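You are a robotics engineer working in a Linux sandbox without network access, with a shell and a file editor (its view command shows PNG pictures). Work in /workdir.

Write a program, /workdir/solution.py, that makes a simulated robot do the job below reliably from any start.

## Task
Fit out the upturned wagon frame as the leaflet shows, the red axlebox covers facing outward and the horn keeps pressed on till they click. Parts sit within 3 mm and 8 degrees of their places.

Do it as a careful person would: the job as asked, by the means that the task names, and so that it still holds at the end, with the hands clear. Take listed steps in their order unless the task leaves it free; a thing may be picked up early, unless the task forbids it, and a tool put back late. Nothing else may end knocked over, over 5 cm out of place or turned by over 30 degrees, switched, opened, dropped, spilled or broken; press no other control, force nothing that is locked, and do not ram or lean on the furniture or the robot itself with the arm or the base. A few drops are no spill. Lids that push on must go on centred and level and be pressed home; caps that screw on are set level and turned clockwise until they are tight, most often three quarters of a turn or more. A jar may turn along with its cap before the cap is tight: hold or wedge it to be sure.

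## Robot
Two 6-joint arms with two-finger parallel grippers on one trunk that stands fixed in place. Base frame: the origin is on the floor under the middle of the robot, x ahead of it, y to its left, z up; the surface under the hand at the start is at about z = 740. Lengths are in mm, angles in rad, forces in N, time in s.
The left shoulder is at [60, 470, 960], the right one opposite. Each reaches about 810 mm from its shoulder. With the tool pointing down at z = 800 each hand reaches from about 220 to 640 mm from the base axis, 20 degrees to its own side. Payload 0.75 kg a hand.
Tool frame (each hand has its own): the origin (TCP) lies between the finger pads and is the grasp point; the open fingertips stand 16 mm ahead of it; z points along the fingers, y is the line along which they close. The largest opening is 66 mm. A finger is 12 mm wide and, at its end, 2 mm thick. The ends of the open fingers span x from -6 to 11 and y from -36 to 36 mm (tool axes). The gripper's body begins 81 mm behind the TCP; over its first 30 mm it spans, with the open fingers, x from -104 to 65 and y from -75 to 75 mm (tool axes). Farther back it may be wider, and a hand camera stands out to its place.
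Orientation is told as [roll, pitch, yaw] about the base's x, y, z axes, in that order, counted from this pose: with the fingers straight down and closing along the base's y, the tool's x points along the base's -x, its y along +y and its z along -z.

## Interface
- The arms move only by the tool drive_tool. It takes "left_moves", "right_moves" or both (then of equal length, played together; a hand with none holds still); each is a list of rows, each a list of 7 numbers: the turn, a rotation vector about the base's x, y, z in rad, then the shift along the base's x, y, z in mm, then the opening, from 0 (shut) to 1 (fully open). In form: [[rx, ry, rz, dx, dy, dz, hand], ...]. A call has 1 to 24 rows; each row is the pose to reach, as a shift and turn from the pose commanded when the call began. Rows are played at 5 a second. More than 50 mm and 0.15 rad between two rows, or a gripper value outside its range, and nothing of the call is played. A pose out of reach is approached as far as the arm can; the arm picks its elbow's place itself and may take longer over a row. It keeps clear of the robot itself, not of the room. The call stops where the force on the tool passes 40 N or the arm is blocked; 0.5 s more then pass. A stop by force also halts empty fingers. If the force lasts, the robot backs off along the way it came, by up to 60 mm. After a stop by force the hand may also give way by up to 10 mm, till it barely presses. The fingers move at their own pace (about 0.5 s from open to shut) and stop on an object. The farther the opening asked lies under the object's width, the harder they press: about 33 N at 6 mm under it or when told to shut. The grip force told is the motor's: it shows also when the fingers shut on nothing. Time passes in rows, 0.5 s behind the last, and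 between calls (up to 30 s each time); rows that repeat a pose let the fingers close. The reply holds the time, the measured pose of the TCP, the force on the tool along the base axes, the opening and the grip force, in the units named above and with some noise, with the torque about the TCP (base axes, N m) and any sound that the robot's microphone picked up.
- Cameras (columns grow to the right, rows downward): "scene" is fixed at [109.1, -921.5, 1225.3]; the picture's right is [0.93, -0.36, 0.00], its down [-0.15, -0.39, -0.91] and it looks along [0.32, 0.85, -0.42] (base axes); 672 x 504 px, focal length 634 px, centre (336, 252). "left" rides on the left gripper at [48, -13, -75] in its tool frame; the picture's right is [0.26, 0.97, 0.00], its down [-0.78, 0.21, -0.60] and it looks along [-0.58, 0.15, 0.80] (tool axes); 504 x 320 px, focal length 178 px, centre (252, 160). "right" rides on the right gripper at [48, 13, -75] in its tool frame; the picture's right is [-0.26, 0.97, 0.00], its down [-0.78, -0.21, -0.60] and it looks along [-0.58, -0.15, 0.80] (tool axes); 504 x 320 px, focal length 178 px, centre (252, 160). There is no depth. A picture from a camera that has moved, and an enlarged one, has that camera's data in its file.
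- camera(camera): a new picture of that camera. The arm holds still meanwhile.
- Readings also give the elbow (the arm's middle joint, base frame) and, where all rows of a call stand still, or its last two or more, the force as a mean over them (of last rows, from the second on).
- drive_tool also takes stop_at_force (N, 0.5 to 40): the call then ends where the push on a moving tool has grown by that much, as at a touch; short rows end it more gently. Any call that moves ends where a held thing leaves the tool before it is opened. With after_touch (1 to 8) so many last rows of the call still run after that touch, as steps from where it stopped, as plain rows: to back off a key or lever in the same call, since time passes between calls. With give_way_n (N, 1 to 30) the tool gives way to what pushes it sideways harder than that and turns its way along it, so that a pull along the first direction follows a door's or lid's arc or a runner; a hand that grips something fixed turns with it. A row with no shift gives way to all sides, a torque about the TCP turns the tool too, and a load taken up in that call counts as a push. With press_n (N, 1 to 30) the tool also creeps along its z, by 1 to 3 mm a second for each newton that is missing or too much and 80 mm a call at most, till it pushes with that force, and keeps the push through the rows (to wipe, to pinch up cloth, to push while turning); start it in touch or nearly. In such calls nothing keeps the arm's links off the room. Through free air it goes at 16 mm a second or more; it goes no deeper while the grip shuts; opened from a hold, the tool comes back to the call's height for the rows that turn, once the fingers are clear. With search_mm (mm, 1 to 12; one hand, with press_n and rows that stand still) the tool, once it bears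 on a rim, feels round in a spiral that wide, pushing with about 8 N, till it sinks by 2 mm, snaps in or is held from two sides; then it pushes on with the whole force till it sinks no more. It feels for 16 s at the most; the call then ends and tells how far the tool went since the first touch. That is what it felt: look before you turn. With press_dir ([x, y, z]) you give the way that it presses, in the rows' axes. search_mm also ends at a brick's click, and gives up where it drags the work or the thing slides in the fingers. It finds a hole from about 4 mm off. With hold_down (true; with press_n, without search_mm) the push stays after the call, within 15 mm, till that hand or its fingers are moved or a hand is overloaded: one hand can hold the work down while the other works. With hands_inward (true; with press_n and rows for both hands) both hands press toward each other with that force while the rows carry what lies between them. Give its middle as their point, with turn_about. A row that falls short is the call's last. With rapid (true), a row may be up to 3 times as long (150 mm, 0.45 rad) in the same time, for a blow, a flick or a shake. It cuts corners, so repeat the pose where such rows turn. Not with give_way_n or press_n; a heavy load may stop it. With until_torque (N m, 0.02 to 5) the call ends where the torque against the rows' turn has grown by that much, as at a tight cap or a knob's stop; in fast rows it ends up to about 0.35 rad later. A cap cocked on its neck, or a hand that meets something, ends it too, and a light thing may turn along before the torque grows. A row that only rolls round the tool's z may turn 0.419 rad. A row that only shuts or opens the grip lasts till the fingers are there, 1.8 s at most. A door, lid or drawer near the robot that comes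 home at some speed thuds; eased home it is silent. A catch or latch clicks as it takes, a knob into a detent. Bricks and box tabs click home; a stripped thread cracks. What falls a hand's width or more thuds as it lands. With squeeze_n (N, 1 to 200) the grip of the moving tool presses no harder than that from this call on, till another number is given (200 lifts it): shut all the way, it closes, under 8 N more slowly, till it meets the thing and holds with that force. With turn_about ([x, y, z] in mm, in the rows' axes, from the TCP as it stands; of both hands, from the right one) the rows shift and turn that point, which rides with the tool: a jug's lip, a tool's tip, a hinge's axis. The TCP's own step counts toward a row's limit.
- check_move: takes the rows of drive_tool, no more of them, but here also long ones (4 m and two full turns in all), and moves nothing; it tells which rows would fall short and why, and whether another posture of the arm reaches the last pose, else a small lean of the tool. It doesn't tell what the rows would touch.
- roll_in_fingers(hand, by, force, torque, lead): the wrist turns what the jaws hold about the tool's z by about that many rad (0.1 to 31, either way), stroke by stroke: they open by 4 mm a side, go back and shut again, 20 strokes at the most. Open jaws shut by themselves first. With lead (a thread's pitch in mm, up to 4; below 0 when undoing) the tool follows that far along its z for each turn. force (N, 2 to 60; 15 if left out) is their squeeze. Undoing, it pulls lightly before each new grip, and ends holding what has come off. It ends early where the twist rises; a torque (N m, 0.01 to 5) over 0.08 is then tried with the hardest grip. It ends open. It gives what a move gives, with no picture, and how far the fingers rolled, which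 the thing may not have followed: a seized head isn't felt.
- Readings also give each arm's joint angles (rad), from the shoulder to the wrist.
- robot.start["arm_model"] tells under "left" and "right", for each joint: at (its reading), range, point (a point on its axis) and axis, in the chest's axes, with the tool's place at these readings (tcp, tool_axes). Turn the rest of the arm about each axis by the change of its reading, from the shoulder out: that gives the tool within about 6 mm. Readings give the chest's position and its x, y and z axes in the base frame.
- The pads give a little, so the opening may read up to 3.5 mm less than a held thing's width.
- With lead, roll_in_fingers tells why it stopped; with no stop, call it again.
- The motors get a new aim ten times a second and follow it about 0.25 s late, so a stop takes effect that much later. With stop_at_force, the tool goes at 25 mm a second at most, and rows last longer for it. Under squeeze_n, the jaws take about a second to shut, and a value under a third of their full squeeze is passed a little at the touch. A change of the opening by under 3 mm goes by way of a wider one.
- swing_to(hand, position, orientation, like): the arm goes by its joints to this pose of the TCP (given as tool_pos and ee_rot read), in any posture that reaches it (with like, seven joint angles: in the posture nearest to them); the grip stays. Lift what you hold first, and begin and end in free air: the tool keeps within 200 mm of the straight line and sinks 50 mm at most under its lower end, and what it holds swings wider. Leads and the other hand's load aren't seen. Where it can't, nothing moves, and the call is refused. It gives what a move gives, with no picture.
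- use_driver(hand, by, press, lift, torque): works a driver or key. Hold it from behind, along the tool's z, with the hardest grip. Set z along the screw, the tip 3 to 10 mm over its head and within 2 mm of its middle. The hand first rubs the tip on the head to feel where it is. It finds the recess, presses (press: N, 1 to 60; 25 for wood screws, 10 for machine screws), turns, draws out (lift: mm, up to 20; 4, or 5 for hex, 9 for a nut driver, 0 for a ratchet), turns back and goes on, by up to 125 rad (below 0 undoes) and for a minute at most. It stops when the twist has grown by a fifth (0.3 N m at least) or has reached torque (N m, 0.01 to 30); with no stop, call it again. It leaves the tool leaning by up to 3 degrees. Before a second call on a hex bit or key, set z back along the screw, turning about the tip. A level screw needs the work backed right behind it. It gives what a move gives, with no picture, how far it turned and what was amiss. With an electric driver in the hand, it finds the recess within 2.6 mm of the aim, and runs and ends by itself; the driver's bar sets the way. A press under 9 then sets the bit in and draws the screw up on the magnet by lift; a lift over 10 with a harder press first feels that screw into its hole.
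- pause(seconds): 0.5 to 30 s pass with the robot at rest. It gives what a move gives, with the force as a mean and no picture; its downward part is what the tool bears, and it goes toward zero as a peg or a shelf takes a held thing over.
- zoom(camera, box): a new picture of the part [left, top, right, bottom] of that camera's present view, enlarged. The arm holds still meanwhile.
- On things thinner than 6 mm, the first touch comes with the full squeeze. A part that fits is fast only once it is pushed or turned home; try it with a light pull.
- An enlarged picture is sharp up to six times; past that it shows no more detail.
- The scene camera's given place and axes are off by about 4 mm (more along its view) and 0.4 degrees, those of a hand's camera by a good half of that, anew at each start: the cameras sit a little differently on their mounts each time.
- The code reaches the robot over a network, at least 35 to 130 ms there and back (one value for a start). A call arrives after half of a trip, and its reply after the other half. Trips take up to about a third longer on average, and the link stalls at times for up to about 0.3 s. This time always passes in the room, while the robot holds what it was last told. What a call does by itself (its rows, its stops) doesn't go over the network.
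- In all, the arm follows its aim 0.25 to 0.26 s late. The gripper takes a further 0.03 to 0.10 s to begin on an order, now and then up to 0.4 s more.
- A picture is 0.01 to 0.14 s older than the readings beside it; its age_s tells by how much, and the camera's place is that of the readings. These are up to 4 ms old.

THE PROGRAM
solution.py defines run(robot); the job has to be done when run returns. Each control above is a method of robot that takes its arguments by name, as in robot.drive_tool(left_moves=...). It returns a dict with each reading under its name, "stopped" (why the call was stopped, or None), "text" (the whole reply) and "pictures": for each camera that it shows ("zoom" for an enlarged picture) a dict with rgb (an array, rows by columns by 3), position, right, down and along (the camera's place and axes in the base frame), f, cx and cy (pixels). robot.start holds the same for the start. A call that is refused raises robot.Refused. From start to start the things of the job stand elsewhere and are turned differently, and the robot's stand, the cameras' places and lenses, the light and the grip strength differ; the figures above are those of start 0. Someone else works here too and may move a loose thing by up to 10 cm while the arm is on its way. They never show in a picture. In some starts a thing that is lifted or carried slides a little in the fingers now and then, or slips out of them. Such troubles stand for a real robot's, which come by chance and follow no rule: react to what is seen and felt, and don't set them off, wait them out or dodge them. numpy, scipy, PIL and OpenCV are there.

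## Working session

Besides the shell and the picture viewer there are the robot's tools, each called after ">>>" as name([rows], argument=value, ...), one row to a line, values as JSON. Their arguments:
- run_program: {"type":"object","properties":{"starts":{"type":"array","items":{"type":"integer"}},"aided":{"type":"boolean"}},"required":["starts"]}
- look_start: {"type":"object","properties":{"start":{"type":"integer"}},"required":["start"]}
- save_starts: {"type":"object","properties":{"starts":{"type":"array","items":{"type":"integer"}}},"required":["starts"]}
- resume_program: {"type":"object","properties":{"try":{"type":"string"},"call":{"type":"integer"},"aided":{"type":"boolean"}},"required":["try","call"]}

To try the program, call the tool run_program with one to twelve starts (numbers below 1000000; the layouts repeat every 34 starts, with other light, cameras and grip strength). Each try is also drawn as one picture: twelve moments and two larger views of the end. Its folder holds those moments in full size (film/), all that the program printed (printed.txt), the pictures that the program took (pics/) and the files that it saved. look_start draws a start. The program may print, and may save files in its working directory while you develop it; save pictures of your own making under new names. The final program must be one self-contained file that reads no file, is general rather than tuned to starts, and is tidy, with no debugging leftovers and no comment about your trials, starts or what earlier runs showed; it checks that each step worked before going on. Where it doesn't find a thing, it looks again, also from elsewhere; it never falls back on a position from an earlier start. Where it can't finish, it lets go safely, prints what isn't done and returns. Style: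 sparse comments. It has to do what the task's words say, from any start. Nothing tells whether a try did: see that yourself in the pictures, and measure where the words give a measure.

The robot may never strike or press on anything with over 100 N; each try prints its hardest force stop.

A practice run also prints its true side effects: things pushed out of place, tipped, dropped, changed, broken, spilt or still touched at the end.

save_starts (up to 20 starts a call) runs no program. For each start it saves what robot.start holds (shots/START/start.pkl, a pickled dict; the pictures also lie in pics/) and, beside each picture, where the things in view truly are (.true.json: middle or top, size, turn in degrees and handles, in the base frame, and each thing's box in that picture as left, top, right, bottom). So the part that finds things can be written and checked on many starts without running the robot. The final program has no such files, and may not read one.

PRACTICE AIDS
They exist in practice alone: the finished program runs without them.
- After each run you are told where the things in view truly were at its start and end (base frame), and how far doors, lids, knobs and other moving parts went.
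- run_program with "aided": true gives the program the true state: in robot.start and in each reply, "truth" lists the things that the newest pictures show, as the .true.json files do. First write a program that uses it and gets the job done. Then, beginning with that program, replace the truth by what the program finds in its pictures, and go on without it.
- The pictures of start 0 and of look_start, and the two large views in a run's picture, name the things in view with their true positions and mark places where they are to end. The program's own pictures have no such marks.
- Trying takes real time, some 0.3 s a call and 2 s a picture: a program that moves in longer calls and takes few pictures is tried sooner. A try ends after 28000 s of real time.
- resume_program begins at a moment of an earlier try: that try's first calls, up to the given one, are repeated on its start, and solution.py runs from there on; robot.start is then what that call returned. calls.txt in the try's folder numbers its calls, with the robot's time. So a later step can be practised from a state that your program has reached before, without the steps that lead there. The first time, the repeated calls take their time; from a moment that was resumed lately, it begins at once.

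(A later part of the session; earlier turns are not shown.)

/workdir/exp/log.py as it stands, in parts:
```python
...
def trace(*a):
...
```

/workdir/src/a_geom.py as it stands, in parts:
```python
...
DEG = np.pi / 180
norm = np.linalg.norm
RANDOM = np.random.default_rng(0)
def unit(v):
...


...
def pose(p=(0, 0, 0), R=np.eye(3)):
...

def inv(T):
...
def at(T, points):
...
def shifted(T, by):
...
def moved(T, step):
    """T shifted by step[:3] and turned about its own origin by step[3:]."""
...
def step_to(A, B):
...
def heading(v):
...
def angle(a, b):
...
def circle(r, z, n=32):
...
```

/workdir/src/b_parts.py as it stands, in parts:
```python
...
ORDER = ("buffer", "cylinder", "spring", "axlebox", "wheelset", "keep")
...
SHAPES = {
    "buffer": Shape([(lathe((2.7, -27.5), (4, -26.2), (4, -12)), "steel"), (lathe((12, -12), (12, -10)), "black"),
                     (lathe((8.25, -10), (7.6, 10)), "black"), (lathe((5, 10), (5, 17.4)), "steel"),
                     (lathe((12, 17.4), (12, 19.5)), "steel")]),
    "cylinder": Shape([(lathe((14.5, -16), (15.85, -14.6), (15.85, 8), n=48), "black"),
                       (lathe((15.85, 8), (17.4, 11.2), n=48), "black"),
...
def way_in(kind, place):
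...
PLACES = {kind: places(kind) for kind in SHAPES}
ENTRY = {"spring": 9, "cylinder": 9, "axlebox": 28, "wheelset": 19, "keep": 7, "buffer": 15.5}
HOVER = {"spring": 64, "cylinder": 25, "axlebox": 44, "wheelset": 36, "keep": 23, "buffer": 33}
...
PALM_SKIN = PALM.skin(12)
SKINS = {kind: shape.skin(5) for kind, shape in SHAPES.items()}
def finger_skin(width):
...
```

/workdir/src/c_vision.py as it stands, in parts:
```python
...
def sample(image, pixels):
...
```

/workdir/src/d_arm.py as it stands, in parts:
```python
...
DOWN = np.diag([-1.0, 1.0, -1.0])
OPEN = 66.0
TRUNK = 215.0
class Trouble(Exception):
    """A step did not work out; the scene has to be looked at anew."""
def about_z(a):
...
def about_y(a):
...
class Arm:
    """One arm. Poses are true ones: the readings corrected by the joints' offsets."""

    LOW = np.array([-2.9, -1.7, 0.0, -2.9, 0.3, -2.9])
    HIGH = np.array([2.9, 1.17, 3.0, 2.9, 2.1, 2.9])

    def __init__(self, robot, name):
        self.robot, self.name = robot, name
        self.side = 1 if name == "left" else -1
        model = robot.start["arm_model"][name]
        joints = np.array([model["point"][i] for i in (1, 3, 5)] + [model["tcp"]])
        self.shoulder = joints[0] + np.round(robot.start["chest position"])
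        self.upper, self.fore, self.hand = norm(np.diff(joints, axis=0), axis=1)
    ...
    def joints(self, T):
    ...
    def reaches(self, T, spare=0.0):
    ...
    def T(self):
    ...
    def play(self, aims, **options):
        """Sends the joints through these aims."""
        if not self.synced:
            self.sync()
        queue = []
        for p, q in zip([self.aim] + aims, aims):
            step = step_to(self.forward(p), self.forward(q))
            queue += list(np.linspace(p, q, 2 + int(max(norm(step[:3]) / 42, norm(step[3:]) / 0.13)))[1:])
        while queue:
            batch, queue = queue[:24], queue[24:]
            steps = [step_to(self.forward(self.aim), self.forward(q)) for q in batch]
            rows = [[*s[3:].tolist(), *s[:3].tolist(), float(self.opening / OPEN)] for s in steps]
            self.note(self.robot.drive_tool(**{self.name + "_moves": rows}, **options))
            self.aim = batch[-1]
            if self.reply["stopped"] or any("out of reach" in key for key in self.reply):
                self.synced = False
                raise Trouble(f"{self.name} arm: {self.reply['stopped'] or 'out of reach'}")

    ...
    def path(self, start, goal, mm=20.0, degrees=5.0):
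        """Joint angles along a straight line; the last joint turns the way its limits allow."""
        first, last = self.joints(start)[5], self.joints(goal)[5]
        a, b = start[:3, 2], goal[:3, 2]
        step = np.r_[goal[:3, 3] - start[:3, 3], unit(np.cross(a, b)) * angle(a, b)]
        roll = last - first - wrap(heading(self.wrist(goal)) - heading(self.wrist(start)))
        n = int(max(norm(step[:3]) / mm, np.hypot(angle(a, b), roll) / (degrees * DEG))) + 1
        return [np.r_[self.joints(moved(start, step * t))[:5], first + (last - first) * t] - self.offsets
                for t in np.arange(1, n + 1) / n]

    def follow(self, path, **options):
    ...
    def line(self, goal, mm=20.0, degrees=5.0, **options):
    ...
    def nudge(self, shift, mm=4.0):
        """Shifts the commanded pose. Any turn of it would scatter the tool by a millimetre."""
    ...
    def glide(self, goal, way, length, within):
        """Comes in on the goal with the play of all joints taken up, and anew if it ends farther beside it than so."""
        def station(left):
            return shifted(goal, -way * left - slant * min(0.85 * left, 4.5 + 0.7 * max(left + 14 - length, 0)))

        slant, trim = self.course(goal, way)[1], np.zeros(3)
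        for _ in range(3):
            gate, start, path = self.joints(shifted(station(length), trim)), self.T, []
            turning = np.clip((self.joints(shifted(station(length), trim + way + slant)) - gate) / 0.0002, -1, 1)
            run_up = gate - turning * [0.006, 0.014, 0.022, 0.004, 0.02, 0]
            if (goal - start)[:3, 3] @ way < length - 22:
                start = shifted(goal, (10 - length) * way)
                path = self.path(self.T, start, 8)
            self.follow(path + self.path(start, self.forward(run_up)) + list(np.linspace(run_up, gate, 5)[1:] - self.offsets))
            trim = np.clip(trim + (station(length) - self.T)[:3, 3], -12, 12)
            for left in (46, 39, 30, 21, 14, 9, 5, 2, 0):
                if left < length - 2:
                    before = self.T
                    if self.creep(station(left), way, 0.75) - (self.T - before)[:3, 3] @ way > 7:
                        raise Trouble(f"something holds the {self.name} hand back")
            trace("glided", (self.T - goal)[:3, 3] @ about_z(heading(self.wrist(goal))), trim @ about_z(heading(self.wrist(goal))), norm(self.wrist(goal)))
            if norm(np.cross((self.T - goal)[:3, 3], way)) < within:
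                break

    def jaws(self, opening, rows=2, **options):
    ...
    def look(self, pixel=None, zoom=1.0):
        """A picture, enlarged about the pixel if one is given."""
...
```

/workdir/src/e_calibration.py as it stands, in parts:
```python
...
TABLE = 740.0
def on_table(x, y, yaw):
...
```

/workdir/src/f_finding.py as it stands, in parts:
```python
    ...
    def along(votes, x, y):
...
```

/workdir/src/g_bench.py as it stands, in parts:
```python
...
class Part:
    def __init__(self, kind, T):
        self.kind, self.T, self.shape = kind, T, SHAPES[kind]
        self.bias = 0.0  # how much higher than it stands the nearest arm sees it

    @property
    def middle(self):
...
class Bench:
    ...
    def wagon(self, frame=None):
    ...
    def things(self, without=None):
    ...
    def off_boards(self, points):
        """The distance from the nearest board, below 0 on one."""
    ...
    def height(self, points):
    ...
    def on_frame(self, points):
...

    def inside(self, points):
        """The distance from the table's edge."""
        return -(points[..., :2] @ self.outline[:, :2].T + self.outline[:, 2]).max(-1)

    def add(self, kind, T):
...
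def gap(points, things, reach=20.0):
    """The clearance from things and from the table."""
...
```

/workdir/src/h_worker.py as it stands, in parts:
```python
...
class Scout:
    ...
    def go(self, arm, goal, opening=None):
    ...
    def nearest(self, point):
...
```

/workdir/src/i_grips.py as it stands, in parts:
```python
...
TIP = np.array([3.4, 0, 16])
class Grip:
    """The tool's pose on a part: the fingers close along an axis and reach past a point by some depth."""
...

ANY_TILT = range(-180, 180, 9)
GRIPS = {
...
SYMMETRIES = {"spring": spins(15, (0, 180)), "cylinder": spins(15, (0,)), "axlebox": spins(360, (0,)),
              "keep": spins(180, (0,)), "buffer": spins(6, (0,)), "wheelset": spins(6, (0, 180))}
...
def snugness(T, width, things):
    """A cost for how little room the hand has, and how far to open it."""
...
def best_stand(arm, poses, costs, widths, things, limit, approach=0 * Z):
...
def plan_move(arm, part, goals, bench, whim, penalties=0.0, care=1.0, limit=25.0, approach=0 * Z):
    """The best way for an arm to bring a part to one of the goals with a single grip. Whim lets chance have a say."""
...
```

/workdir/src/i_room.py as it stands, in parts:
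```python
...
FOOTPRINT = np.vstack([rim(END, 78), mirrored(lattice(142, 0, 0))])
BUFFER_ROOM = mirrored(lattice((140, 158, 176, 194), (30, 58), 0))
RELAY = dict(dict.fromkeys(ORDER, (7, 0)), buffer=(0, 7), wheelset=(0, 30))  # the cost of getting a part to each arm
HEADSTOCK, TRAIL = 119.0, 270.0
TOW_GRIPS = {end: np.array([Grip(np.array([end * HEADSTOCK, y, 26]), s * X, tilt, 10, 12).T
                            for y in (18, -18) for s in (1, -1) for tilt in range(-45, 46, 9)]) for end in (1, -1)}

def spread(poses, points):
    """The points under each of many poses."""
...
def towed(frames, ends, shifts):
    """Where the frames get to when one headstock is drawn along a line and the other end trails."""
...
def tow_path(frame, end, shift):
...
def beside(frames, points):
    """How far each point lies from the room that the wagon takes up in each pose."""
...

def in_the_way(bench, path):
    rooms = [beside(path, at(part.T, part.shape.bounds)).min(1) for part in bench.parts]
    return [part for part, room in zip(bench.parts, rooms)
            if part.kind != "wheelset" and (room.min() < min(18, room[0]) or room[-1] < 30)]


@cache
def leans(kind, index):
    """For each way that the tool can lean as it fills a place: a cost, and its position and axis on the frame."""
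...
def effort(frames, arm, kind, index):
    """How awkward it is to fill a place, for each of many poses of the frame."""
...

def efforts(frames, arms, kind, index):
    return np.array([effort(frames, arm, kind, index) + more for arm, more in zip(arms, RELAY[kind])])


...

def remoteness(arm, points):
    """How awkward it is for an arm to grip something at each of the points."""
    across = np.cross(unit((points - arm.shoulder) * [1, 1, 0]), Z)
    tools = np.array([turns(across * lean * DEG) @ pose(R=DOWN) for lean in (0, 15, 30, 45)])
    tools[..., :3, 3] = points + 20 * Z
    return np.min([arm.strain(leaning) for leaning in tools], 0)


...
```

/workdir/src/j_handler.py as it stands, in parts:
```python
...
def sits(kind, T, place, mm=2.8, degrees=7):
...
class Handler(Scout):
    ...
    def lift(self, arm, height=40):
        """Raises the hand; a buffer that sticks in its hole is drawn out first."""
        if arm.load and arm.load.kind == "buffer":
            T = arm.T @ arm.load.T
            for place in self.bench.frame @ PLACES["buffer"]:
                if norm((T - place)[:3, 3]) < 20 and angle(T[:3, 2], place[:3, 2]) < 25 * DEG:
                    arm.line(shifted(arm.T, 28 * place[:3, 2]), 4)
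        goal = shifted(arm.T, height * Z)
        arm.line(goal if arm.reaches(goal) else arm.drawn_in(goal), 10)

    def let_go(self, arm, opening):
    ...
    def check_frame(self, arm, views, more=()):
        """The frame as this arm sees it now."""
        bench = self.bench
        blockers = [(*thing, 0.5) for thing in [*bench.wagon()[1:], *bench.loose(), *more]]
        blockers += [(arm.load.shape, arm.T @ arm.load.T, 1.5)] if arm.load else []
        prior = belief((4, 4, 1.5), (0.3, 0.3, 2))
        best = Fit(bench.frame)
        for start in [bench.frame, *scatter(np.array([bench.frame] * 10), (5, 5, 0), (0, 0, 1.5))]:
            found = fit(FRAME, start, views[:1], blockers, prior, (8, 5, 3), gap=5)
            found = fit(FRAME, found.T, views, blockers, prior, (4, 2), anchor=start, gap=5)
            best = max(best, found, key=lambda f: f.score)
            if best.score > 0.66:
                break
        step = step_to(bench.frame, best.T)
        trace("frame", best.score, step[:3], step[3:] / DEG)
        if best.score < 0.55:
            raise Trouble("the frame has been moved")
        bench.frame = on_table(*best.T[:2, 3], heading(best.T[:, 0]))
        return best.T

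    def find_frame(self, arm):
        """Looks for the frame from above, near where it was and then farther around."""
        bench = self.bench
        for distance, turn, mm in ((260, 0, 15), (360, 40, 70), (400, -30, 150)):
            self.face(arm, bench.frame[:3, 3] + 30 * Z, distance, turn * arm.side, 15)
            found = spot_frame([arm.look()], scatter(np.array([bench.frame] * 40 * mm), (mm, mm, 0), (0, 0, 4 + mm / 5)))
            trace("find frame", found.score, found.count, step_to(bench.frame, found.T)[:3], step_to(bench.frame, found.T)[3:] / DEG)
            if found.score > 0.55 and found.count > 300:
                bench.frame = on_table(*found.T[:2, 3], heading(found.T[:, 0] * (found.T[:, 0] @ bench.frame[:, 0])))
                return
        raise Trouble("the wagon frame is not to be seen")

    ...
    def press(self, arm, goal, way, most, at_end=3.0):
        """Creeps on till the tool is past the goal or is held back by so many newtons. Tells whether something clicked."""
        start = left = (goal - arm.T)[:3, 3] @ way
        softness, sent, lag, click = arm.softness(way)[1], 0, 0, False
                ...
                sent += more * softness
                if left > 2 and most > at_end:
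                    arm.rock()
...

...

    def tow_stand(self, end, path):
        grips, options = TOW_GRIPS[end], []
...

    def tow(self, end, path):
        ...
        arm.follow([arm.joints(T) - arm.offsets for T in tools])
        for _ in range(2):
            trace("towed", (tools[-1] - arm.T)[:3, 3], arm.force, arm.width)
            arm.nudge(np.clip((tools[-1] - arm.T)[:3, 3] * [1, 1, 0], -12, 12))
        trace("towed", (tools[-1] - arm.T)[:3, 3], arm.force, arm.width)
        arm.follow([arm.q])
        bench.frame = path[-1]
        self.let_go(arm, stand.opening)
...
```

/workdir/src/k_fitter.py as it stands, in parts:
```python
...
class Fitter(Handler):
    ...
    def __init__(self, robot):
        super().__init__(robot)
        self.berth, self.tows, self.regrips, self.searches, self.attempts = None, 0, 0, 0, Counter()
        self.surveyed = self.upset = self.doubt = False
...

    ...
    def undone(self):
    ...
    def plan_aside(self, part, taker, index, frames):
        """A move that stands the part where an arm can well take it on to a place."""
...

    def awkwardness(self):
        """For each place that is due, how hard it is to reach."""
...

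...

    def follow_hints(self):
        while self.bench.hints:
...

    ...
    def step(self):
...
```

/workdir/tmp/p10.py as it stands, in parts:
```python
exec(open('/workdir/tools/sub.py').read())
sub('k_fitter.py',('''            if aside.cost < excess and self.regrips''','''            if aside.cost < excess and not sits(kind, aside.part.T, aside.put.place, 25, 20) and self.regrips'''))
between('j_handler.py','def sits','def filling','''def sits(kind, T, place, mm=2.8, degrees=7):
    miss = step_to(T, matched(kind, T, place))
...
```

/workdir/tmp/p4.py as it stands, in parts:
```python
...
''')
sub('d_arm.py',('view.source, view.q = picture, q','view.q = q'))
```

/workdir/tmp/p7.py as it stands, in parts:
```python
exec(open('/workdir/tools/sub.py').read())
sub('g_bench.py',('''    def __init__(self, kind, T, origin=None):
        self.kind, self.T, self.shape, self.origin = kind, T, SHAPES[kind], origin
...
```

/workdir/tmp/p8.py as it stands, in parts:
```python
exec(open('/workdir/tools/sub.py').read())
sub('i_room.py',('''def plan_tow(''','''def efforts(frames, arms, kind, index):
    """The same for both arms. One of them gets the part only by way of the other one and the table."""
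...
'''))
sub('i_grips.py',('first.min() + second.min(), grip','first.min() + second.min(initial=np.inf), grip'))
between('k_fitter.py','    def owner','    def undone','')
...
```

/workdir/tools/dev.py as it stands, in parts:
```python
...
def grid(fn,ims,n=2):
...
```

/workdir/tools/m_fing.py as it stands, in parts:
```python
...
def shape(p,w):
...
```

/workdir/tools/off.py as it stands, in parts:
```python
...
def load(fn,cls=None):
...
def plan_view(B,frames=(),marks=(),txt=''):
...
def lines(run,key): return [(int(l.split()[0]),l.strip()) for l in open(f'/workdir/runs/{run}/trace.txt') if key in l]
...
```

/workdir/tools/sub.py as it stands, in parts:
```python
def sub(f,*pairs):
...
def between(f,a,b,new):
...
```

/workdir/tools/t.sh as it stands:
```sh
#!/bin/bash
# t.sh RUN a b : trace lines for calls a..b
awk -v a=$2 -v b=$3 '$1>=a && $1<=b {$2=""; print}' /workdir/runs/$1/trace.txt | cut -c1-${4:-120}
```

View /workdir/tmp/a.png

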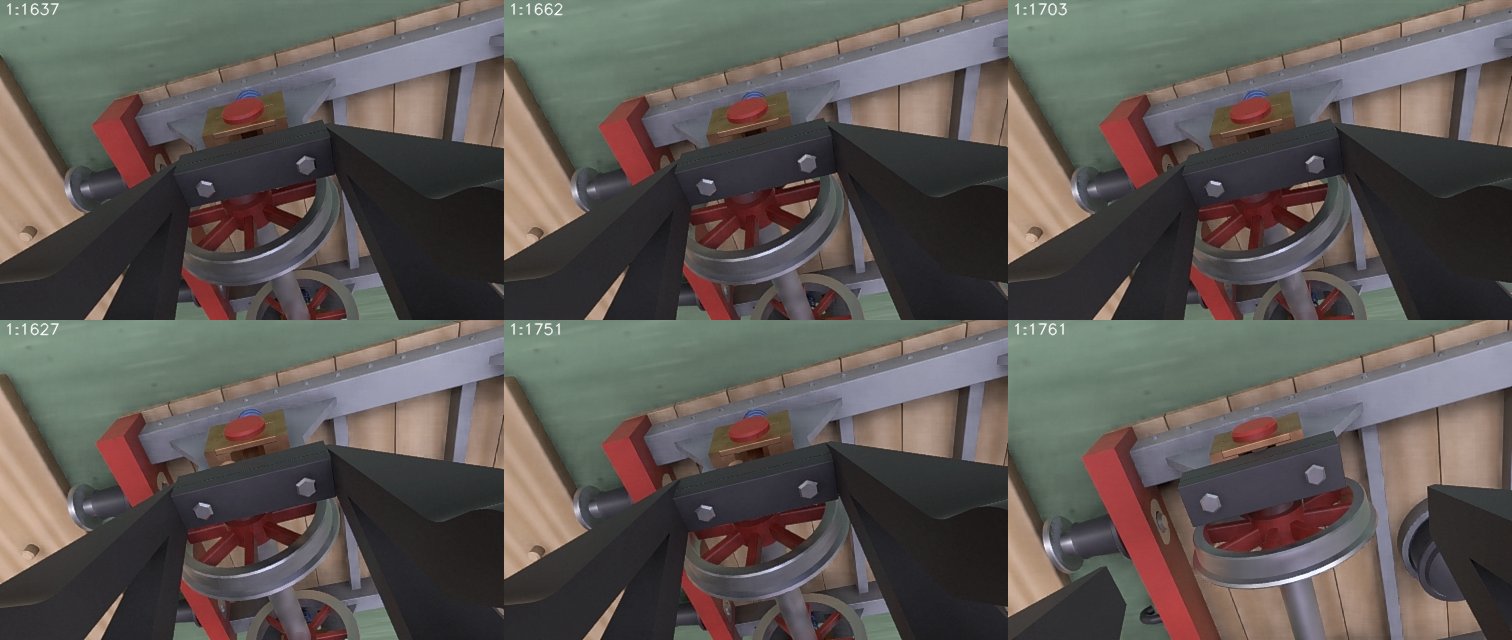

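```bash
cd /workdir; export OMP_NUM_THREADS=1; cat > tmp/x.py <<'E'
import re,glob,numpy as np
vec=lambda l:[np.array(m.split(),float) for m in re.findall(r'\[([^\]]*)\]',l)]
for r in sorted(glob.glob('runs/033_start*')):
    kind=None; H=[]
    for l in open(r+'/trace.txt'):
        w=l.split()
        if w[2]=='plan': kind=w[3]; idx=w[4]; lu=None
        if kind!='keep': continue
        if w[2]=='lined': lu=vec(l); H=[]
        elif w[2]=='press' and lu is not None: H.append((vec(l)[0],l.split(']')[1].split()))
        elif H:
            print(r[14:],idx,lu[0][:2],lu[1],' '.join('%.1f/%.0f'%(h[0][2],float(h[1][1])) for h in H[1:]),H[-1][1][2:],[h[0][:2] for h in H if h[0][2]>3][-1]); H=[]; lu=None
E
python tmp/x.py; tools/t.sh 033_start1 1627 1682 | grep press
```

```text
1 2 [-0.9  0.1] [0.3 0.7 0. ] 5.6/3 5.3/4 3.5/4 0.8/4 0.7/5 -0.4/7 ['snap'] [-0.7  0.4]
1 3 [-0.3 -0.2] [0.4 0.3 0.2] 2.3/4 0.9/6 -0.1/13 ['snap'] [0.3 0.1]
1 0 [-0.3  0.9] [-0.2 -0.5 -0. ] 3.5/4 1.4/3 -0.1/6 -0.9/8 ['snap'] [ 0.7 -0.5]
1 1 [0.2 0.4] [-0.4 -0.1  0.1] 4.6/8 4.3/10 4.0/14 3.8/18 3.7/20 3.5/21 [] [-1.   1.2]
1 1 [-0.1  0.8] [ 0.6 -0.1  0.1] 4.5/5 4.2/7 4.2/8 4.0/13 4.2/16 4.1/18 [] [-0.8  1.5]
1 1 [-0.3  0.3] [0.8 0.7 0.2] 4.1/7 4.0/9 3.6/13 3.6/16 3.6/18 3.5/20 [] [-1.   1.6]
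1 1 [-0.5 -0.2] [-0.4 -0.1 -0.4] 4.3/7 3.9/13 3.7/17 3.6/20 3.5/21 3.2/23 3.1/23 [] [-1.2  1.4]
1 1 [-0.2  0. ] [-0.5 -0.2  0.1] 4.2/8 0.4/5 -0.5/10 ['snap'] [0.2 0.4]
10 2 [0.5 0.7] [1.1 1.2 0.1] 4.4/3 3.0/5 2.2/6 1.0/9 ['snap'] [-0.4  0.5]
10 3 [-0.9 -0.4] [ 0.6  0.3 -0.4] 3.1/4 0.7/5 -0.4/10 ['snap'] [0.3 0.2]
10 0 [ 0.2 -0.2] [ 0.1 -0.2  0.2] 3.6/2 0.5/4 -0.9/7 ['snap'] [-0.5  0.7]
10 1 [-0.6  0.3] [-0.5 -0.3 -0.4] 5.8/5 2.9/4 1.1/6 0.1/9 ['snap'] [ 0.2 -0.4]
11 2 [-0.1  0.2] [ 1.1  0.4 -0.1] 5.1/3 2.9/4 0.9/4 0.8/5 -0.4/7 ['snap'] [-0.2 -0.4]
11 3 [-0.7  0.3] [-0.1  0.1 -0.2] 1.4/2 0.9/4 -0.1/8 ['snap'] [ 0.4 -0.1]
11 0 [-0.4 -0.4] [-0.2  0.2  0.3] 3.2/4 0.6/5 -0.6/8 ['snap'] [0.8 0.2]
11 1 [-0.3 -0. ] [ 0.2 -0.1 -0.1] 4.1/4 1.4/5 0.0/11 ['snap'] [-0.6  1.1]
12 2 [0.3 0.2] [ 0.2  0.2 -0.1] 3.3/3 2.1/7 -1.0/7 ['snap'] [-0.5  0.1]
12 0 [ 0.7 -0.3] [0.1 0.2 0.2] 2.2/4 -0.4/5 -1.1/8 ['snap'] [ 0.  -0.1]
12 1 [-0.3  0.5] [ 0.7 -0.   0.2] 2.0/3 0.4/6 0.0/10 ['snap'] [-0.2  0.3]
12 3 [-0.2 -0.6] [0.2 0.1 0. ] 3.4/4 1.0/4 -0.3/6 ['snap'] [0.1 0.6]
2 0 [-0.5 -0.2] [1.6 0.1 0.3] 4.2/3 1.6/4 -0.3/4 ['snap'] [0.5 0.5]
2 1 [-0.7  0.4] [-0.3  0.7  0.3] 4.8/3 1.6/4 0.0/6 ['snap'] [-1.5 -0.2]
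2 2 [ 0.3 -0.3] [-0.2 -0.6 -0. ] 2.5/4 0.1/4 -0.9/10 ['snap'] [0.4 0.3]
2 3 [ 0.4 -0.1] [ 0.2  0.3 -0.6] 2.3/4 0.5/6 -0.2/10 ['snap'] [-0.1  0.3]
3 3 [ 0.2 -0.2] [-0.  -0.2  0.1] 4.6/3 1.8/4 -0.3/6 -1.1/9 ['snap'] [-1.   0.5]
3 2 [0.7 0.7] [ 0.  -0.4  0.2] 3.1/4 1.0/5 0.0/9 ['snap'] [-0.5 -0.7]
3 1 [ 0.  -0.6] [-0.7 -0.5  0.1] 5.6/3 2.4/4 1.0/5 0.8/6 ['snap'] [-0.9  0.6]
3 0 [ 0.2 -0.5] [-0.5  0.2 -0. ] 2.2/2 -0.2/4 -1.2/9 ['snap'] [-0.5  0.1]
6 2 [-0.1 -0.1] [-0.1  0.2 -0.1] 3.5/4 0.8/3 -0.9/6 ['snap'] [-0.8 -0.3]
6 3 [-0.2  0.4] [-0.   0.3 -0.5] 3.5/3 1.2/4 -0.0/10 ['snap'] [0.4 0.4]
6 0 [-0.4 -0.6] [-0.2  0.2 -0.1] 3.0/3 0.3/4 -0.8/7 ['snap'] [-0.2  0.4]
1628  press [0.0 -0.3 6.1] 1.34 3.90
1629  press [-0.5 -0.1 4.6] 3.83 8.00
1630  press [-0.9 0.4 4.3] 8.34 9.90
1631  press [-0.9 0.8 4.0] 10.84 14.20
1632  press [-0.9 1.0 3.8] 13.51 17.70
1633  press [-0.9 1.1 3.7] 16.34 20.20
1634  press [-1.0 1.2 3.5] 19.02 21.00
1653  press [-0.0 -0.1 7.3] 3.94 4.20
1654  press [-0.3 0.2 4.5] 4.43 5.20
1655  press [-0.6 0.5 4.2] 6.93 6.80
1656  press [-0.7 0.9 4.2] 9.91 8.00
1657  press [-1.0 1.3 4.0] 12.60 13.40
1658  press [-0.8 1.4 4.2] 15.78 16.30
1659  press [-0.8 1.5 4.1] 18.61 18.40
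1673  press [1.6 -0.0 4.4] 0.00 3.90
1674  press [0.5 0.8 4.1] 4.57 6.80
1675  press [0.2 1.1 4.0] 7.39 8.60
1676  press [0.2 1.4 3.6] 9.73 13.10
1677  press [-0.6 1.5 3.6] 12.72 16.00
1678  press [-0.9 1.4 3.6] 15.72 18.20
1679  press [-1.0 1.6 3.5] 18.57 19.60
```

```bash
cd /workdir; export OMP_NUM_THREADS=1; cat > tmp/x.py <<'E'
exec(open('/workdir/tools/off.py').read())
for r in ['033_start%d'%s for s in (1,2,3,5,6,10,11,12)]:
    n=lines(r,'plan cylinder')[0][0]; J=load(f'{r}/S{n}'); F=J.bench.frame
    print(r,F[:2,3].round(),round(heading(F[:,0])/DEG),*[f"{k[:2]} {np.array([effort(F[None],J.arms[k!='wheelset'],k,i)[0] for i in range(len(PLACES[k]))]).round(1)}" for k in ORDER[2:]])
    print('    ',[' '.join(l.split()[3:6]) for _,l in lines(r,'plan') if float(l.split()[5])>4 and 'buffer' not in l][:6],[k for k,l in lines(r,' tow ') if k>n][:5])
for k in ORDER: print(k,len(leans(k,0)))
print([(round(c,1),(np.arcsin(T[:2,2])/DEG).round().tolist()) for c,T in leans('keep',0)])
E
python tmp/x.py
```

```text
033_start1 [441. -11.] -154 sp [0.  0.7 1.8 6.6] ax [0.  0.4 1.1 2.4] wh [0.9 1.7] ke [0.  0.5 inf inf]
     ['spring 3 6.28', 'axlebox 2 5.21', 'axlebox 1 5.76', 'keep 2 5.74', 'keep 1 inf', 'keep 1 7.67'] [957, 977, 996, 1848, 1868]
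033_start2 [394.  68.] -108 sp [0.9 0.5 inf 4. ] ax [0.3 0.1 5.1 inf] wh [0.2 0. ] ke [1.9 1.1 inf inf]
     ['spring 3 5.69', 'keep 0 4.69', 'keep 2 inf', 'keep 2 16.21', 'keep 3 inf', 'keep 3 8.06'] [914, 968, 988, 1277, 1299]
033_start3 [420. -32.] 59 sp [1.4 2.  0.  0. ] ax [0.7 1.4 0.  0. ] wh [0.4 1.7] ke [inf inf  0.  0.]
     ['spring 2 7.47', 'spring 3 7.47', 'axlebox 3 inf', 'keep 1 7.72', 'keep 1 4.15', 'keep 0 inf'] [1353, 1404, 1424]
033_start5 [430. -76.] -92 sp [0.4 0.  3.1 0.5] ax [0.1 0.  1.5 0.2] wh [4.4 0.5] ke [0.1 0.  2.  0.3]
     ['spring 0 4.53'] []
033_start6 [396. -41.] -85 sp [0.6 0.  3.4 0.6] ax [0.2 0.  1.7 0.2] wh [1.4 0.1] ke [0.2 0.  2.1 0.3]
     ['spring 2 4.87', 'keep 2 4.51', 'keep 1 inf', 'keep 1 inf', 'keep 1 inf', 'keep 1 inf'] [1248, 1278, 1307, 1335, 1365]
033_start10 [389. -40.] -84 sp [0.5 0.  3.2 0.5] ax [0.1 0.  1.6 0.1] wh [1.3 0.1] ke [0.1 0.  1.9 0.2]
     ['spring 2 4.38', 'axlebox 1 inf', 'axlebox 1 6.54', 'keep 2 4.39', 'keep 1 7.97'] []
033_start11 [386. -38.] -86 sp [0.4 0.  3.1 0.6] ax [0.1 0.  1.5 0.2] wh [1.2 0.1] ke [0.1 0.  2.1 0.3]
     ['axlebox 0 inf', 'axlebox 1 inf', 'axlebox 1 4.24', 'keep 2 4.59', 'keep 0 4.58', 'keep 1 inf'] []
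033_start12 [377. -92.] -83 sp [0.  0.  1.3 0. ] ax [0.  0.  0.6 0. ] wh [2.6 0.3] ke [0.  0.  0.5 0. ]
     [] []
buffer 42
cylinder 49
spring 9
axlebox 9
wheelset 45
keep 9
[(np.float64(0.0), [0.0, -45.0]), (np.float64(0.0), [0.0, 36.0]), (0.0, [0.0, -27.0]), (0.0, [0.0, 27.0]), (0.0, [0.0, -18.0]), (0.0, [0.0, 18.0]), (0.0, [0.0, -9.0]), (0.0, [0.0, 9.0]), (0.0, [0.0, 0.0])]
```

```bash
cd /workdir; export OMP_NUM_THREADS=1; cp -r src tmp/src_033; python - <<'E'
import sys; sys.path.insert(0,'tools')
from sub import *
sub('i_room.py',('''RELAY = dict(dict.fromkeys(ORDER, (7, 0)), buffer=(0, 7), wheelset=(0, 30))  # the cost of getting a part to each arm
''',''),
('''for y in (18, -18) for s in (1, -1) for tilt in range(-45, 46, 9)])''','''for tilt in range(-45, 46, 9) for y in (18, -18) for s in (1, -1)])'''))
between('i_room.py','def in_the_way','@cache','''def in_the_way(bench, path):
    rooms = {part: beside(path, at(part.T, part.shape.bounds)).min(1) for part in bench.parts
             if not (part.kind == "wheelset" or part.stays or bench.carries(part))}
    return [part for part, room in rooms.items() if room[1:].min() < min(24, room[0] + 0.1) or room[-1] < 32]


''')
between('i_room.py','def efforts','def remoteness','''def efforts(frames, bench, arms, kind, index):
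    """The same for each arm, with the cost of passing the parts on to it."""
    middles = np.array([part.middle for part in bench.parts if part.kind == kind] or [bench.frame[:3, 3]])
    giver, relay = min(arms, key=lambda arm: norm(middles - arm.shoulder)), np.inf if kind == "wheelset" else 11
    return np.array([effort(frames, arm, kind, index) + (0 if arm is giver else min(remoteness(arm, middles).max(), relay))
                     for arm in arms])


def room_on_table(bench):
    """A function that tells for many poses of the frame how much room some points on it have."""
    cells = np.stack(np.meshgrid(np.arange(100, 900, 4.0), np.arange(-600, 600, 4.0), [TABLE]), -1)[:, :, 0]
    sheet = at(inv(bench.leaflet), cells)
    rooms = [bench.off_boards(cells), np.maximum(-sheet[..., 0], abs(sheet[..., 1]) - 212) - 25,
             bench.inside(cells) + 40, cells[..., 0] - TRUNK + 40]
    rooms += [norm((cells - part.middle)[..., :2], axis=2) - 30 for part in bench.parts if part.stays]
    room = np.float32(np.min(rooms, 0))
    return lambda frames, points: sample(room, (spread(frames, points) - cells[0, 0])[..., :2] / 4).min(1)


def tow_tree(bench, arms, passable, count=8000, depth=6):
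    """Poses that a few tows can bring the frame to, what each costs, and its tows as rows of end and shift."""
    grips = {end: [grip for grip in TOW_GRIPS[end][::2] if snugness(bench.frame @ grip, 20, bench.wagon())[0] < 6]
             for end in (1, -1)}
    middles = np.array([part.middle for part in bench.parts])
    frames, costs, cleared, legs = bench.frame[None], np.zeros(1), np.zeros((1, len(middles)), bool), np.zeros((1, depth, 4))
    for _ in range(depth):
        origins, ends = RANDOM.integers(len(frames), size=count), RANDOM.choice((1, -1), count)
        shifts = RANDOM.choice(circle(1, 0, 360), count) * RANDOM.uniform(20, 220, (count, 1))
        stops = np.array([towed(frames[origins], ends, share * shifts) for share in np.linspace(0, 1, 6)])
        sound = np.all([passable(stop) for stop in stops[1:]], 0)
        origins, ends, shifts, stops = origins[sound], ends[sound], shifts[sound], stops[:, sound]
        strain = np.full(len(ends), np.inf)
        for arm, (end, own) in itertools.product(arms, ((1, ends > 0), (-1, ends < 0))):
            for grip in grips[end]:
                strain[own] = np.minimum(strain[own], np.maximum(*(arm.strain(stop @ grip) for stop in stops[::5, own])))
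        met = cleared[origins] | np.any([beside(stop, middles) < 40 for stop in stops[1::2]], 0)
        toll = 1.2 + 0.12 * len(bench.fitted) + norm(shifts, axis=1) / 200 + 0.4 * strain + 0.7 * (met ^ cleared[origins]).sum(1)
        route = np.concatenate([legs[origins, 1:], np.c_[ends, shifts][:, None]], 1)
        frames, costs, cleared, legs = (np.concatenate(pair) for pair in
                                        ((frames, stops[-1]), (costs, costs[origins] + toll), (cleared, met), (legs, route)))
        order = np.argsort(costs)[:np.isfinite(costs).sum()]
        cells = np.c_[frames[order, :2, 3] / 16, heading(frames[order, :2, 0].T) / (7 * DEG)].round()
        best = order[np.unique(cells, axis=0, return_index=True)[1]]
        frames, costs, cleared, legs = frames[best], costs[best], cleared[best], legs[best]
    return frames, costs, legs


def tow_plans(bench, arms, burden):
    """Series of tows that lessen the burden of the frame's pose, the best first: for each tow the end and the path."""
    room, buffers = room_on_table(bench), [kind for kind, _ in bench.fitted].count("buffer")
    body = np.vstack([FOOTPRINT, BUFFER_ROOM[abs(BUFFER_ROOM[:, 0]) < (160 if buffers else 0)]])
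    needed = body if buffers == 4 else np.vstack([FOOTPRINT, BUFFER_ROOM])
    margin = min(room(bench.frame[None], body)[0] - 1, 8)
    frames, tolls, legs = tow_tree(bench, arms, lambda poses: room(poses, body) > margin)
    W = spread(frames, needed)
    costs = tolls + (tolls > 0) + burden(frames) + (np.maximum(70 + at(inv(bench.leaflet), W)[..., 0].max(1), 0) / 25) ** 2
    costs += 4 * ((np.maximum(60 - bench.inside(W), 0) / 30) ** 2).mean(1)
    costs += np.minimum((np.maximum(np.where(tolls > 0, 16, 6) - room(frames, needed), 0) / 4) ** 2, 20)
    for i in itertools.takewhile(lambda i: tolls[i] > 0, np.argsort(costs)[:40]):
        tows = []
        for end, *shift in legs[i][legs[i, :, 0] != 0]:
            tows.append((int(end), tow_path(tows[-1][1][-1] if tows else bench.frame, end, np.array(shift))))
        yield tows


''')
sub('g_bench.py',('''        self.bias = 0.0  # how much higher than it stands the nearest arm sees it
''','''        self.bias = 0.0  # how much higher than it stands the nearest arm sees it
        self.stays = False  # it can't be taken out of the frame's way
'''),
('''    def inside(self, points):''','''    def carries(self, part):
        return self.on_frame(at(part.T, part.shape.hull)).any()

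    def move_frame(self, T):
        """Notes the frame's new pose; what lies on it has gone along."""
        T = on_table(*T[:2, 3], heading(T[:, 0] * (T[:, 0] @ self.frame[:, 0])))
        for part in filter(self.carries, self.parts):
            part.T = T @ inv(self.frame) @ part.T
        self.frame = T

    def inside(self, points):'''))
sub('j_handler.py',('bench.frame = on_table(*best.T[:2, 3], heading(best.T[:, 0]))','bench.move_frame(best.T)'),
('''                bench.frame = on_table(*found.T[:2, 3], heading(found.T[:, 0] * (found.T[:, 0] @ bench.frame[:, 0])))
                return
''','''                return bench.move_frame(found.T)
'''),
('bench.frame = path[-1]','bench.move_frame(path[-1])'),
('if left > 2 and most > at_end:','if left > 2 and most > 4:'),
('''        for _ in range(2):
            trace("towed", (tools[-1] - arm.T)[:3, 3], arm.force, arm.width)
            arm.nudge(np.clip((tools[-1] - arm.T)[:3, 3] * [1, 1, 0], -12, 12))
''','''        for _ in range(3):
            arm.nudge(np.clip((tools[-1] - arm.T)[:3, 3] * [1, 1, 0], -12, 12))
'''),
('''                    arm.line(shifted(arm.T, 28 * place[:3, 2]), 4)
''','''                    self.press(arm, shifted(arm.T, 24 * place[:3, 2]), place[:3, 2], 14)
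                    if norm((arm.T @ arm.load.T - place)[:3, 3]) < ENTRY["buffer"] - 2:
                        self.bench.parts.append(Part("buffer", arm.T @ arm.load.T))
                        self.let_go(arm, arm.width + 10)
                        raise Trouble("a buffer sticks in its hole")
'''),
('''    def tow_stand(self, end, path):''','''    def push_home(self, index):
        """Pushes on a buffer's head with the fingertips, if they can get there."""
        bench, options = self.bench, []
        place = bench.frame @ PLACES["buffer"][index]
        way = way_in("buffer", place)
        tools = (shifted(place, -12 * way) @ SYMMETRIES["buffer"][::2, None] @ TOUCHES).reshape(-1, 4, 4)
        for arm in self.arms:
            costs = arm.strain(tools) + 4 * np.maximum(0.35 - tools[:, :3, 2] @ way, 0)
            options.append((best_stand(arm, tools, costs, np.ones(len(tools)), bench.things(), 15, -15 * way), arm))
        stand, arm = min(options, key=lambda option: option[0].cost)
        trace("push home", index, stand.cost, arm.name)
        if stand.T is None:
            return None
        touch = inv(bench.frame) @ shifted(stand.T, 12 * way)
        self.go(arm, shifted(stand.T, 30 * Z), 4)
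        goal = self.check_frame(arm, [arm.look()]) @ touch
        arm.glide(shifted(goal, -7 * way), way, 8, 4)
        self.press(arm, goal, way, 4)
        arm.line(shifted(arm.T, -12 * way), 4)
        self.lift(arm)
        arm.jaws(OPEN)
        return arm

    def fetch(self, part):
        """Pinches whatever of a far part the fingertips just reach, and draws it nearer. Tells whether they did reach it."""
        def tool(tip, tilt):
            R = about_z(heading(out)) @ about_y(-tilt * DEG) @ DOWN
            return pose(tip + 5 * np.sin(tilt * DEG) * Z - R @ TIP, R)

        bench, arm = self.bench, self.nearest(part.middle)
        out, points = unit((part.middle - arm.shoulder) * [1, 1, 0]), at(part.T, SKINS[part.kind])
        depths, lowest = (points - part.middle) @ out, bench.height(part.middle) + part.bias + 1.5
        for depth, tilt in itertools.product(np.arange(5, depths.min() + 1, -2), range(24, 54, 2)):
            tip = points[depths < depth].mean(0)
            tip += out * (depth - (tip - part.middle) @ out) + (lowest - tip[2]) * Z
            goal = tool(tip, tilt)
            if arm.reaches(goal, -10) and gap(at(goal, PALM_SKIN), bench.things(part)) > 4:
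                break
        else:
            return False
        trace("fetch", part.kind, part.middle, depth, tilt, arm.joints(goal) - arm.offsets)
        self.go(arm, tool(tip - 40 * out + 45 * Z, tilt - 12), 2 * abs((points - tip)[depths < depth + 8] @ goal[:3, 1]).max() + 14)
        arm.line(tool(tip - 8 * out + 10 * Z, tilt - 1), 6, 1.5)
        self.press(arm, goal, unit(out - Z), 3)
        trace("at fetch", step_to(goal, arm.T)[:3], step_to(goal, arm.T)[3:] / DEG, arm.force)
        bench.parts.remove(part)
        bench.hints.append((part.kind, part.T))
        arm.jaws(0, 3)
        held = inv(arm.T) @ part.T
        arm.line(tool(tip - 60 * out + 4 * Z, tilt - 9), 6, 1.5)
        if arm.width > 4:
            bench.hints[-1] = part.kind, arm.T @ held
        arm.jaws(arm.width + 16)
        arm.line(tool(tip - 80 * out + 50 * Z, tilt - 18), 10)
        return True

    def tow_stand(self, end, path):'''))
sub('i_grips.py',('''ANY_TILT = range''','''def touch(tilt):
    """The tool's pose on a buffer as the shut fingers meet its head."""
    T = Grip(0 * Z, Y, tilt, 1, 0).T
    points = at(T, finger_skin(4))
    return shifted(T, (SHAPES["buffer"].high[2] - points[norm(points[:, :2], axis=1) < 12, 2].min()) * Z)


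TOUCHES = np.array([touch(s * tilt) for s in (1, -1) for tilt in range(45, 120, 12)])
ANY_TILT = range'''))
sub('d_arm.py',('max(norm(step[:3]) / 42, norm(step[3:]) / 0.13))','max(norm(step[:3]) / 42, norm(step[3:]) / 0.13, *abs(q - p) / 0.15))'),
('''        return [np.r_[self.joints(moved(start, step * t))[:5], first + (last - first) * t] - self.offsets
                for t in np.arange(1, n + 1) / n]
''','''        path = np.array([[*self.joints(moved(start, step * t))[:5], first + (last - first) * t] for t in np.linspace(0, 1, n + 1)])
        if abs(path[:, 3]).max() > max(2, *abs(path[[0, -1], 3])):  # the wrist would flip
            path = np.linspace(path[0], path[-1], n + 1)
        return list(path[1:] - self.offsets)
'''),
('LOW = np.array([-2.9, -1.7, 0.0, -2.9, 0.3, -2.9])','LOW = np.array([-2.9, -1.7, 0.0, -2.0, 0.3, -2.9])'),
('HIGH = np.array([2.9, 1.17, 3.0, 2.9, 2.1, 2.9])','HIGH = np.array([2.9, 1.17, 3.0, 2.0, 2.1, 2.9])'))
sub('k_fitter.py',('self.berth, self.tows, self.regrips, self.searches, self.attempts = None, 0, 0, 0, Counter()','''self.berth, self.tows, self.regrips, self.searches = None, 0, 0, 0
        self.attempts = []  # each a place and the frame's pose at the time'''))
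between('k_fitter.py','    def awkwardness','    def follow_hints','''    def awkwardness(self, frames, job):
        """How hard a place is to fill in each pose of the frame; harder near poses in which that has failed."""
        failures = sum(np.exp(-(abs(spread(frames - frame, FOOTPRINT)).max((1, 2)) / 35) ** 2)
                       for tried, frame in self.attempts if tried == job)
        return np.minimum(efforts(frames, self.bench, self.arms, *job).min(0) + 3 * np.maximum(failures - 1, 0), 14)

    def arrange(self):
        """Takes a step toward having the frame where the arms reach all of it. Tells whether one was needed."""
        def burden(frames):
            return sum((now if job in due else later) * self.awkwardness(frames, job) for job in self.undone())

        bench, due = self.bench, self.due()
        early, stuck = due[0][0] == "buffer", min(self.awkwardness(bench.frame[None], job)[0] for job in due) > 6
        if not stuck and self.berth and self.berth[0] == early and abs(at(self.berth[1] - bench.frame, FOOTPRINT)).max() < 15:
            return False
        now, later = 3 if stuck else 0.7, 0.03 if early else 0.6
        plans = tow_plans(bench, self.arms, burden) if self.tows < 24 else ()
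        tows = next((tows for tows in plans if self.tow_stand(*tows[0])[0].cost < 15), None)
        if not tows:
            self.berth = early, bench.frame
            return False
        whole = np.vstack([path for _, path in tows])
        for part in in_the_way(bench, whole):
            plan = self.plan_aside(part, self.arms[part.kind != "buffer"], 0, whole)
            trace("aside", part.kind, part.middle, plan.cost)
            if not plan.arm:
                part.stays = True
                return True
            self.pick(plan)
            self.set_down(plan.arm, plan.put)
            self.follow_hints()
        self.tows += 1
        trace("tow", len(tows), tows[0][0], tows[0][1][-1][:3, 3], heading(tows[0][1][-1][:, 0]) / DEG)
        self.tow(*tows[0])
        return True

    def fit_next(self):
        bench = self.bench
        awkward = {job: self.awkwardness(bench.frame[None], job)[0] for job in self.due()}
        kind, index = max(awkward, key=lambda job: awkward[job] if awkward[job] < 6 else -awkward[job])
        place, parts = bench.frame @ PLACES[kind][index], [part for part in bench.parts if part.kind == kind]
        approach = -(HOVER[kind] + 8) * way_in(kind, place)
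        plan = min((plan_move(arm, part, place @ SYMMETRIES[kind], bench, self.whim, care=1.5, approach=approach)
                    for part in parts for arm in self.arms), key=lambda plan: plan.cost)
        trace("plan", kind, index, plan.cost, plan.arm and plan.arm.name, plan.arm and plan.part.middle,
              plan.arm and np.array([angle(stand.T[:3, 2], -Z) / DEG for stand in (plan.pick, plan.put)]))
        taker = self.arms[efforts(bench.frame[None], bench, self.arms, kind, index).argmin()]
        excess = plan.cost - 1.5 * min(effort(bench.frame[None], taker, kind, index)[0], 6) - 2
        if excess > 1:
            aside = min((self.plan_aside(part, taker, index, bench.frame[None]) for part in parts), key=lambda plan: plan.cost)
            trace("regrasp", aside.cost, aside.arm and aside.part.middle, aside.arm and aside.put.T[:3, 3])
            if aside.cost < excess and not sits(kind, aside.part.T, aside.put.place, 25, 20) and self.regrips < (2 if plan.arm else 3):
                self.regrips += 1
                self.pick(aside)
                return self.set_down(aside.arm, aside.put)
        far = [part for part in parts if remoteness(self.nearest(part.middle), part.middle[None])[0] > 1]
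        if not plan.arm and self.regrips < 5 and any(self.fetch(part) for part in far):
            self.regrips += 1
            return
        self.regrips = 0
        if not plan.arm:
            self.attempts += [((kind, index), bench.frame)] * 2
            for part in bench.parts:
                part.stays = False
            raise Trouble(f"no way to bring a {kind} to its place")
        self.pick(plan)
        self.attempts.append(((kind, index), bench.frame))
        self.insert(plan.arm, PLACES[kind][index], plan.put)
        plan.arm.jaws(OPEN)
        self.verify(kind, index, plan.arm)

''')
E
cat > tools/b1.py <<'E'
exec(open('/workdir/tools/off.py').read())
ims=[]; Part.stays=False; NOISE=float(os.environ.get('NOISE',1)); RANDOM=np.random.default_rng(int(os.environ.get('SEED',0)))
class Sim(Fitter):
    def tow(s,end,path):
        print('g%.0f'%s.tow_stand(end,path)[0].cost,end='; '); p=at(path[-1],end*119*X)
        s.bench.frame=pose(p+RANDOM.normal(size=3)*[3,3,0]*NOISE)@pose(R=about_z(RANDOM.normal()*3*DEG*NOISE))@pose(-p)@path[-1]; s.Fs.append(s.bench.frame)
    def pick(s,plan): s.bench.parts.remove(plan.part); s.kind=plan.part.kind; plan.arm.jaws=lambda *a:0
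    def set_down(s,arm,st): s.bench.add(s.kind,st.place); s.M.append(st.place[:3,3])
    def insert(s,*a): pass
    def fetch(s,p): print('FETCH',end='; '); p.T=shifted(p.T,-60*unit((p.middle-s.nearest(p.middle).shoulder)*[1,1,0])); return True
    def audit(s): s.doubt=False
    def verify(s,kind,i,arm=None): s.bench.fitted.add((kind,i))
def trace(*a):
  if a[0]=='aside' and a[3]<8: print('a',end='')
  elif a[0]=='regrasp' and a[1]<8: print('r',end='')
  elif a[0]!='plan' or a[3]>5.5: print(' '.join('%.0f'%x if isinstance(x,float) else str(x.round().astype(int)[:2]) if isinstance(x,np.ndarray) else str(x) for x in (a[1:5] if a[0]=='plan' else a)),end='; ')
for fn in sys.argv[1:]:
    J=load(fn,Sim); J.attempts=[]; J.Fs=[]; J.surveyed=True; J.searches=2; J.M=[]; B0=copy.copy(J.bench); B0.parts=list(B0.parts); t=time.time()
    for _ in range(80):
        try:
            if J.undone() and J.troubles[J.stage]<5: J.searches=2; J.step()
        except Trouble as e: print('TROUBLE',e,end='; '); J.troubles[J.stage]+=1
    print('\n==',fn,'%.0fs'%(time.time()-t),'tows',J.tows,'left',len(J.undone()),flush=True)
    ims.append(plan_view(B0,J.Fs,J.M,fn))
grid('a.png',ims,3)
E
cat tools/first.sh; (python tools/b1.py $(tools/first.sh 033_start7 033_start1 033_start2 033_start3) > tmp/o1 2>&1 &) ; python tools/b1.py 033_start12/S314 $(tools/first.sh 033_start5 033_start6 031_start15); sleep 20; cat tmp/o1
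```

```text
#!/bin/bash
for r in "$@"; do echo $r/S$(ls /workdir/runs/$r/S*.pkl | sed 's/.*S//;s/.pkl//' | sort -n | head -1); done
aaaatow 2 -1 [428   8] -23; g0; atow 2 1 [420 -14] -32; g6; tow 1 1 [389 -90] -60; g0; atow 4 -1 [ 375 -138] -47; g0; atow 4 1 [393 -16] -5; g4; tow 4 -1 [393 -89] 21; g1; tow 2 -1 [ 422 -122] 49; g0; tow 1 1 [391 -87] 63; g3; 
== 033_start12/S314 32s tows 8 left 0
aatow 1 1 [506 -26] -167; g1; atow 2 1 [470 -73] -153; g0; tow 1 1 [493 -88] -143; g0; buffer 2 inf None; rbuffer 2 inf None; rTROUBLE no way to bring a buffer to its place; buffer 2 inf None; rTROUBLE no way to bring a buffer to its place; buffer 2 inf None; rbuffer 2 inf None; rTROUBLE no way to bring a buffer to its place; buffer 2 inf None; rTROUBLE no way to bring a buffer to its place; buffer 2 inf None; rbuffer 2 inf None; rbuffer 2 inf None; rbuffer 2 inf None; rTROUBLE no way to bring a buffer to its place; 
== 033_start5/S188 20s tows 3 left 16
aaatow 2 -1 [542  39] -89; g0; tow 1 1 [432  48] -130; g1; aatow 2 1 [472  38] -117; g0; tow 1 -1 [374 -29] -90; g0; keep 1 inf None; regrasp inf None None; FETCH; keep 1 7 right; r
== 033_start6/S188 20s tows 4 left 0
aaatow 2 1 [445   6] -145; g0; tow 1 -1 [456  57] -132; g0; aside cylinder [ 294 -187] 14; tow 2 1 [473  37] -122; g1; tow 1 -1 [376  14] -91; g0; tow 1 -1 [358  11] -91; g0; cylinder 0 inf None; rtow 2 1 [467  11] -52; g4; tow 1 -1 [418 -10] -33; g0; 
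== 031_start15/S192 22s tows 7 left 0
aaatow 2 -1 [524 -16] 80; g0; tow 1 1 [487 -58] 93; g1; aatow 3 -1 [411 -48] 66; g0; tow 3 1 [ 436 -105] 48; g3; tow 1 -1 [457  35] 2; g0; tow 2 -1 [418 -95] 40; g0; tow 1 -1 [457  32] 3; g0; tow 2 -1 [437 -90] 44; g0; tow 1 -1 [462  10] 7; g0; tow 2 -1 [ 423 -113] 39; g0; tow 3 -1 [406 -27] -0; g0; tow 2 1 [ 444 -108] -26; g2; tow 2 -1 [463 -39] -53; g1; tow 1 1 [390 -89] -86; g0; 
== 033_start7/S188 35s tows 14 left 0
aaatow 2 1 [423  24] -124; g1; tow 1 -1 [459   5] -140; g1; tow 1 1 [452  10] -140; g0; atow 2 1 [513  -6] -122; g0; tow 1 -1 [403 -36] -81; g1; spring 1 6 right; raxlebox 1 6 right; rkeep 1 inf None; regrasp 14 [ 326 -293] [ 396 -338]; keep 1 10 right; r
== 033_start1/S188 32s tows 5 left 0
atow 2 -1 [553 155] -95; g0; tow 2 -1 [563 177] -91; g0; atow 3 -1 [503 164] -59; g0; atow 3 -1 [555 173] -93; g0; tow 1 1 [456 118] -122; g2; aatow 1 -1 [372  70] -101; g0; tow 4 1 [364 106] -109; g0; tow 2 -1 [431 149] -125; g0; tow 1 -1 [416   8] -165; g4; axlebox 3 8 right; keep 2 9 right; tow 4 -1 [425  82] -136; g3; tow 2 1 [539  67] -97; g5; tow 1 -1 [420  75] -56; g0; keep 3 6 right; r
== 033_start2/S189 35s tows 12 left 0
```

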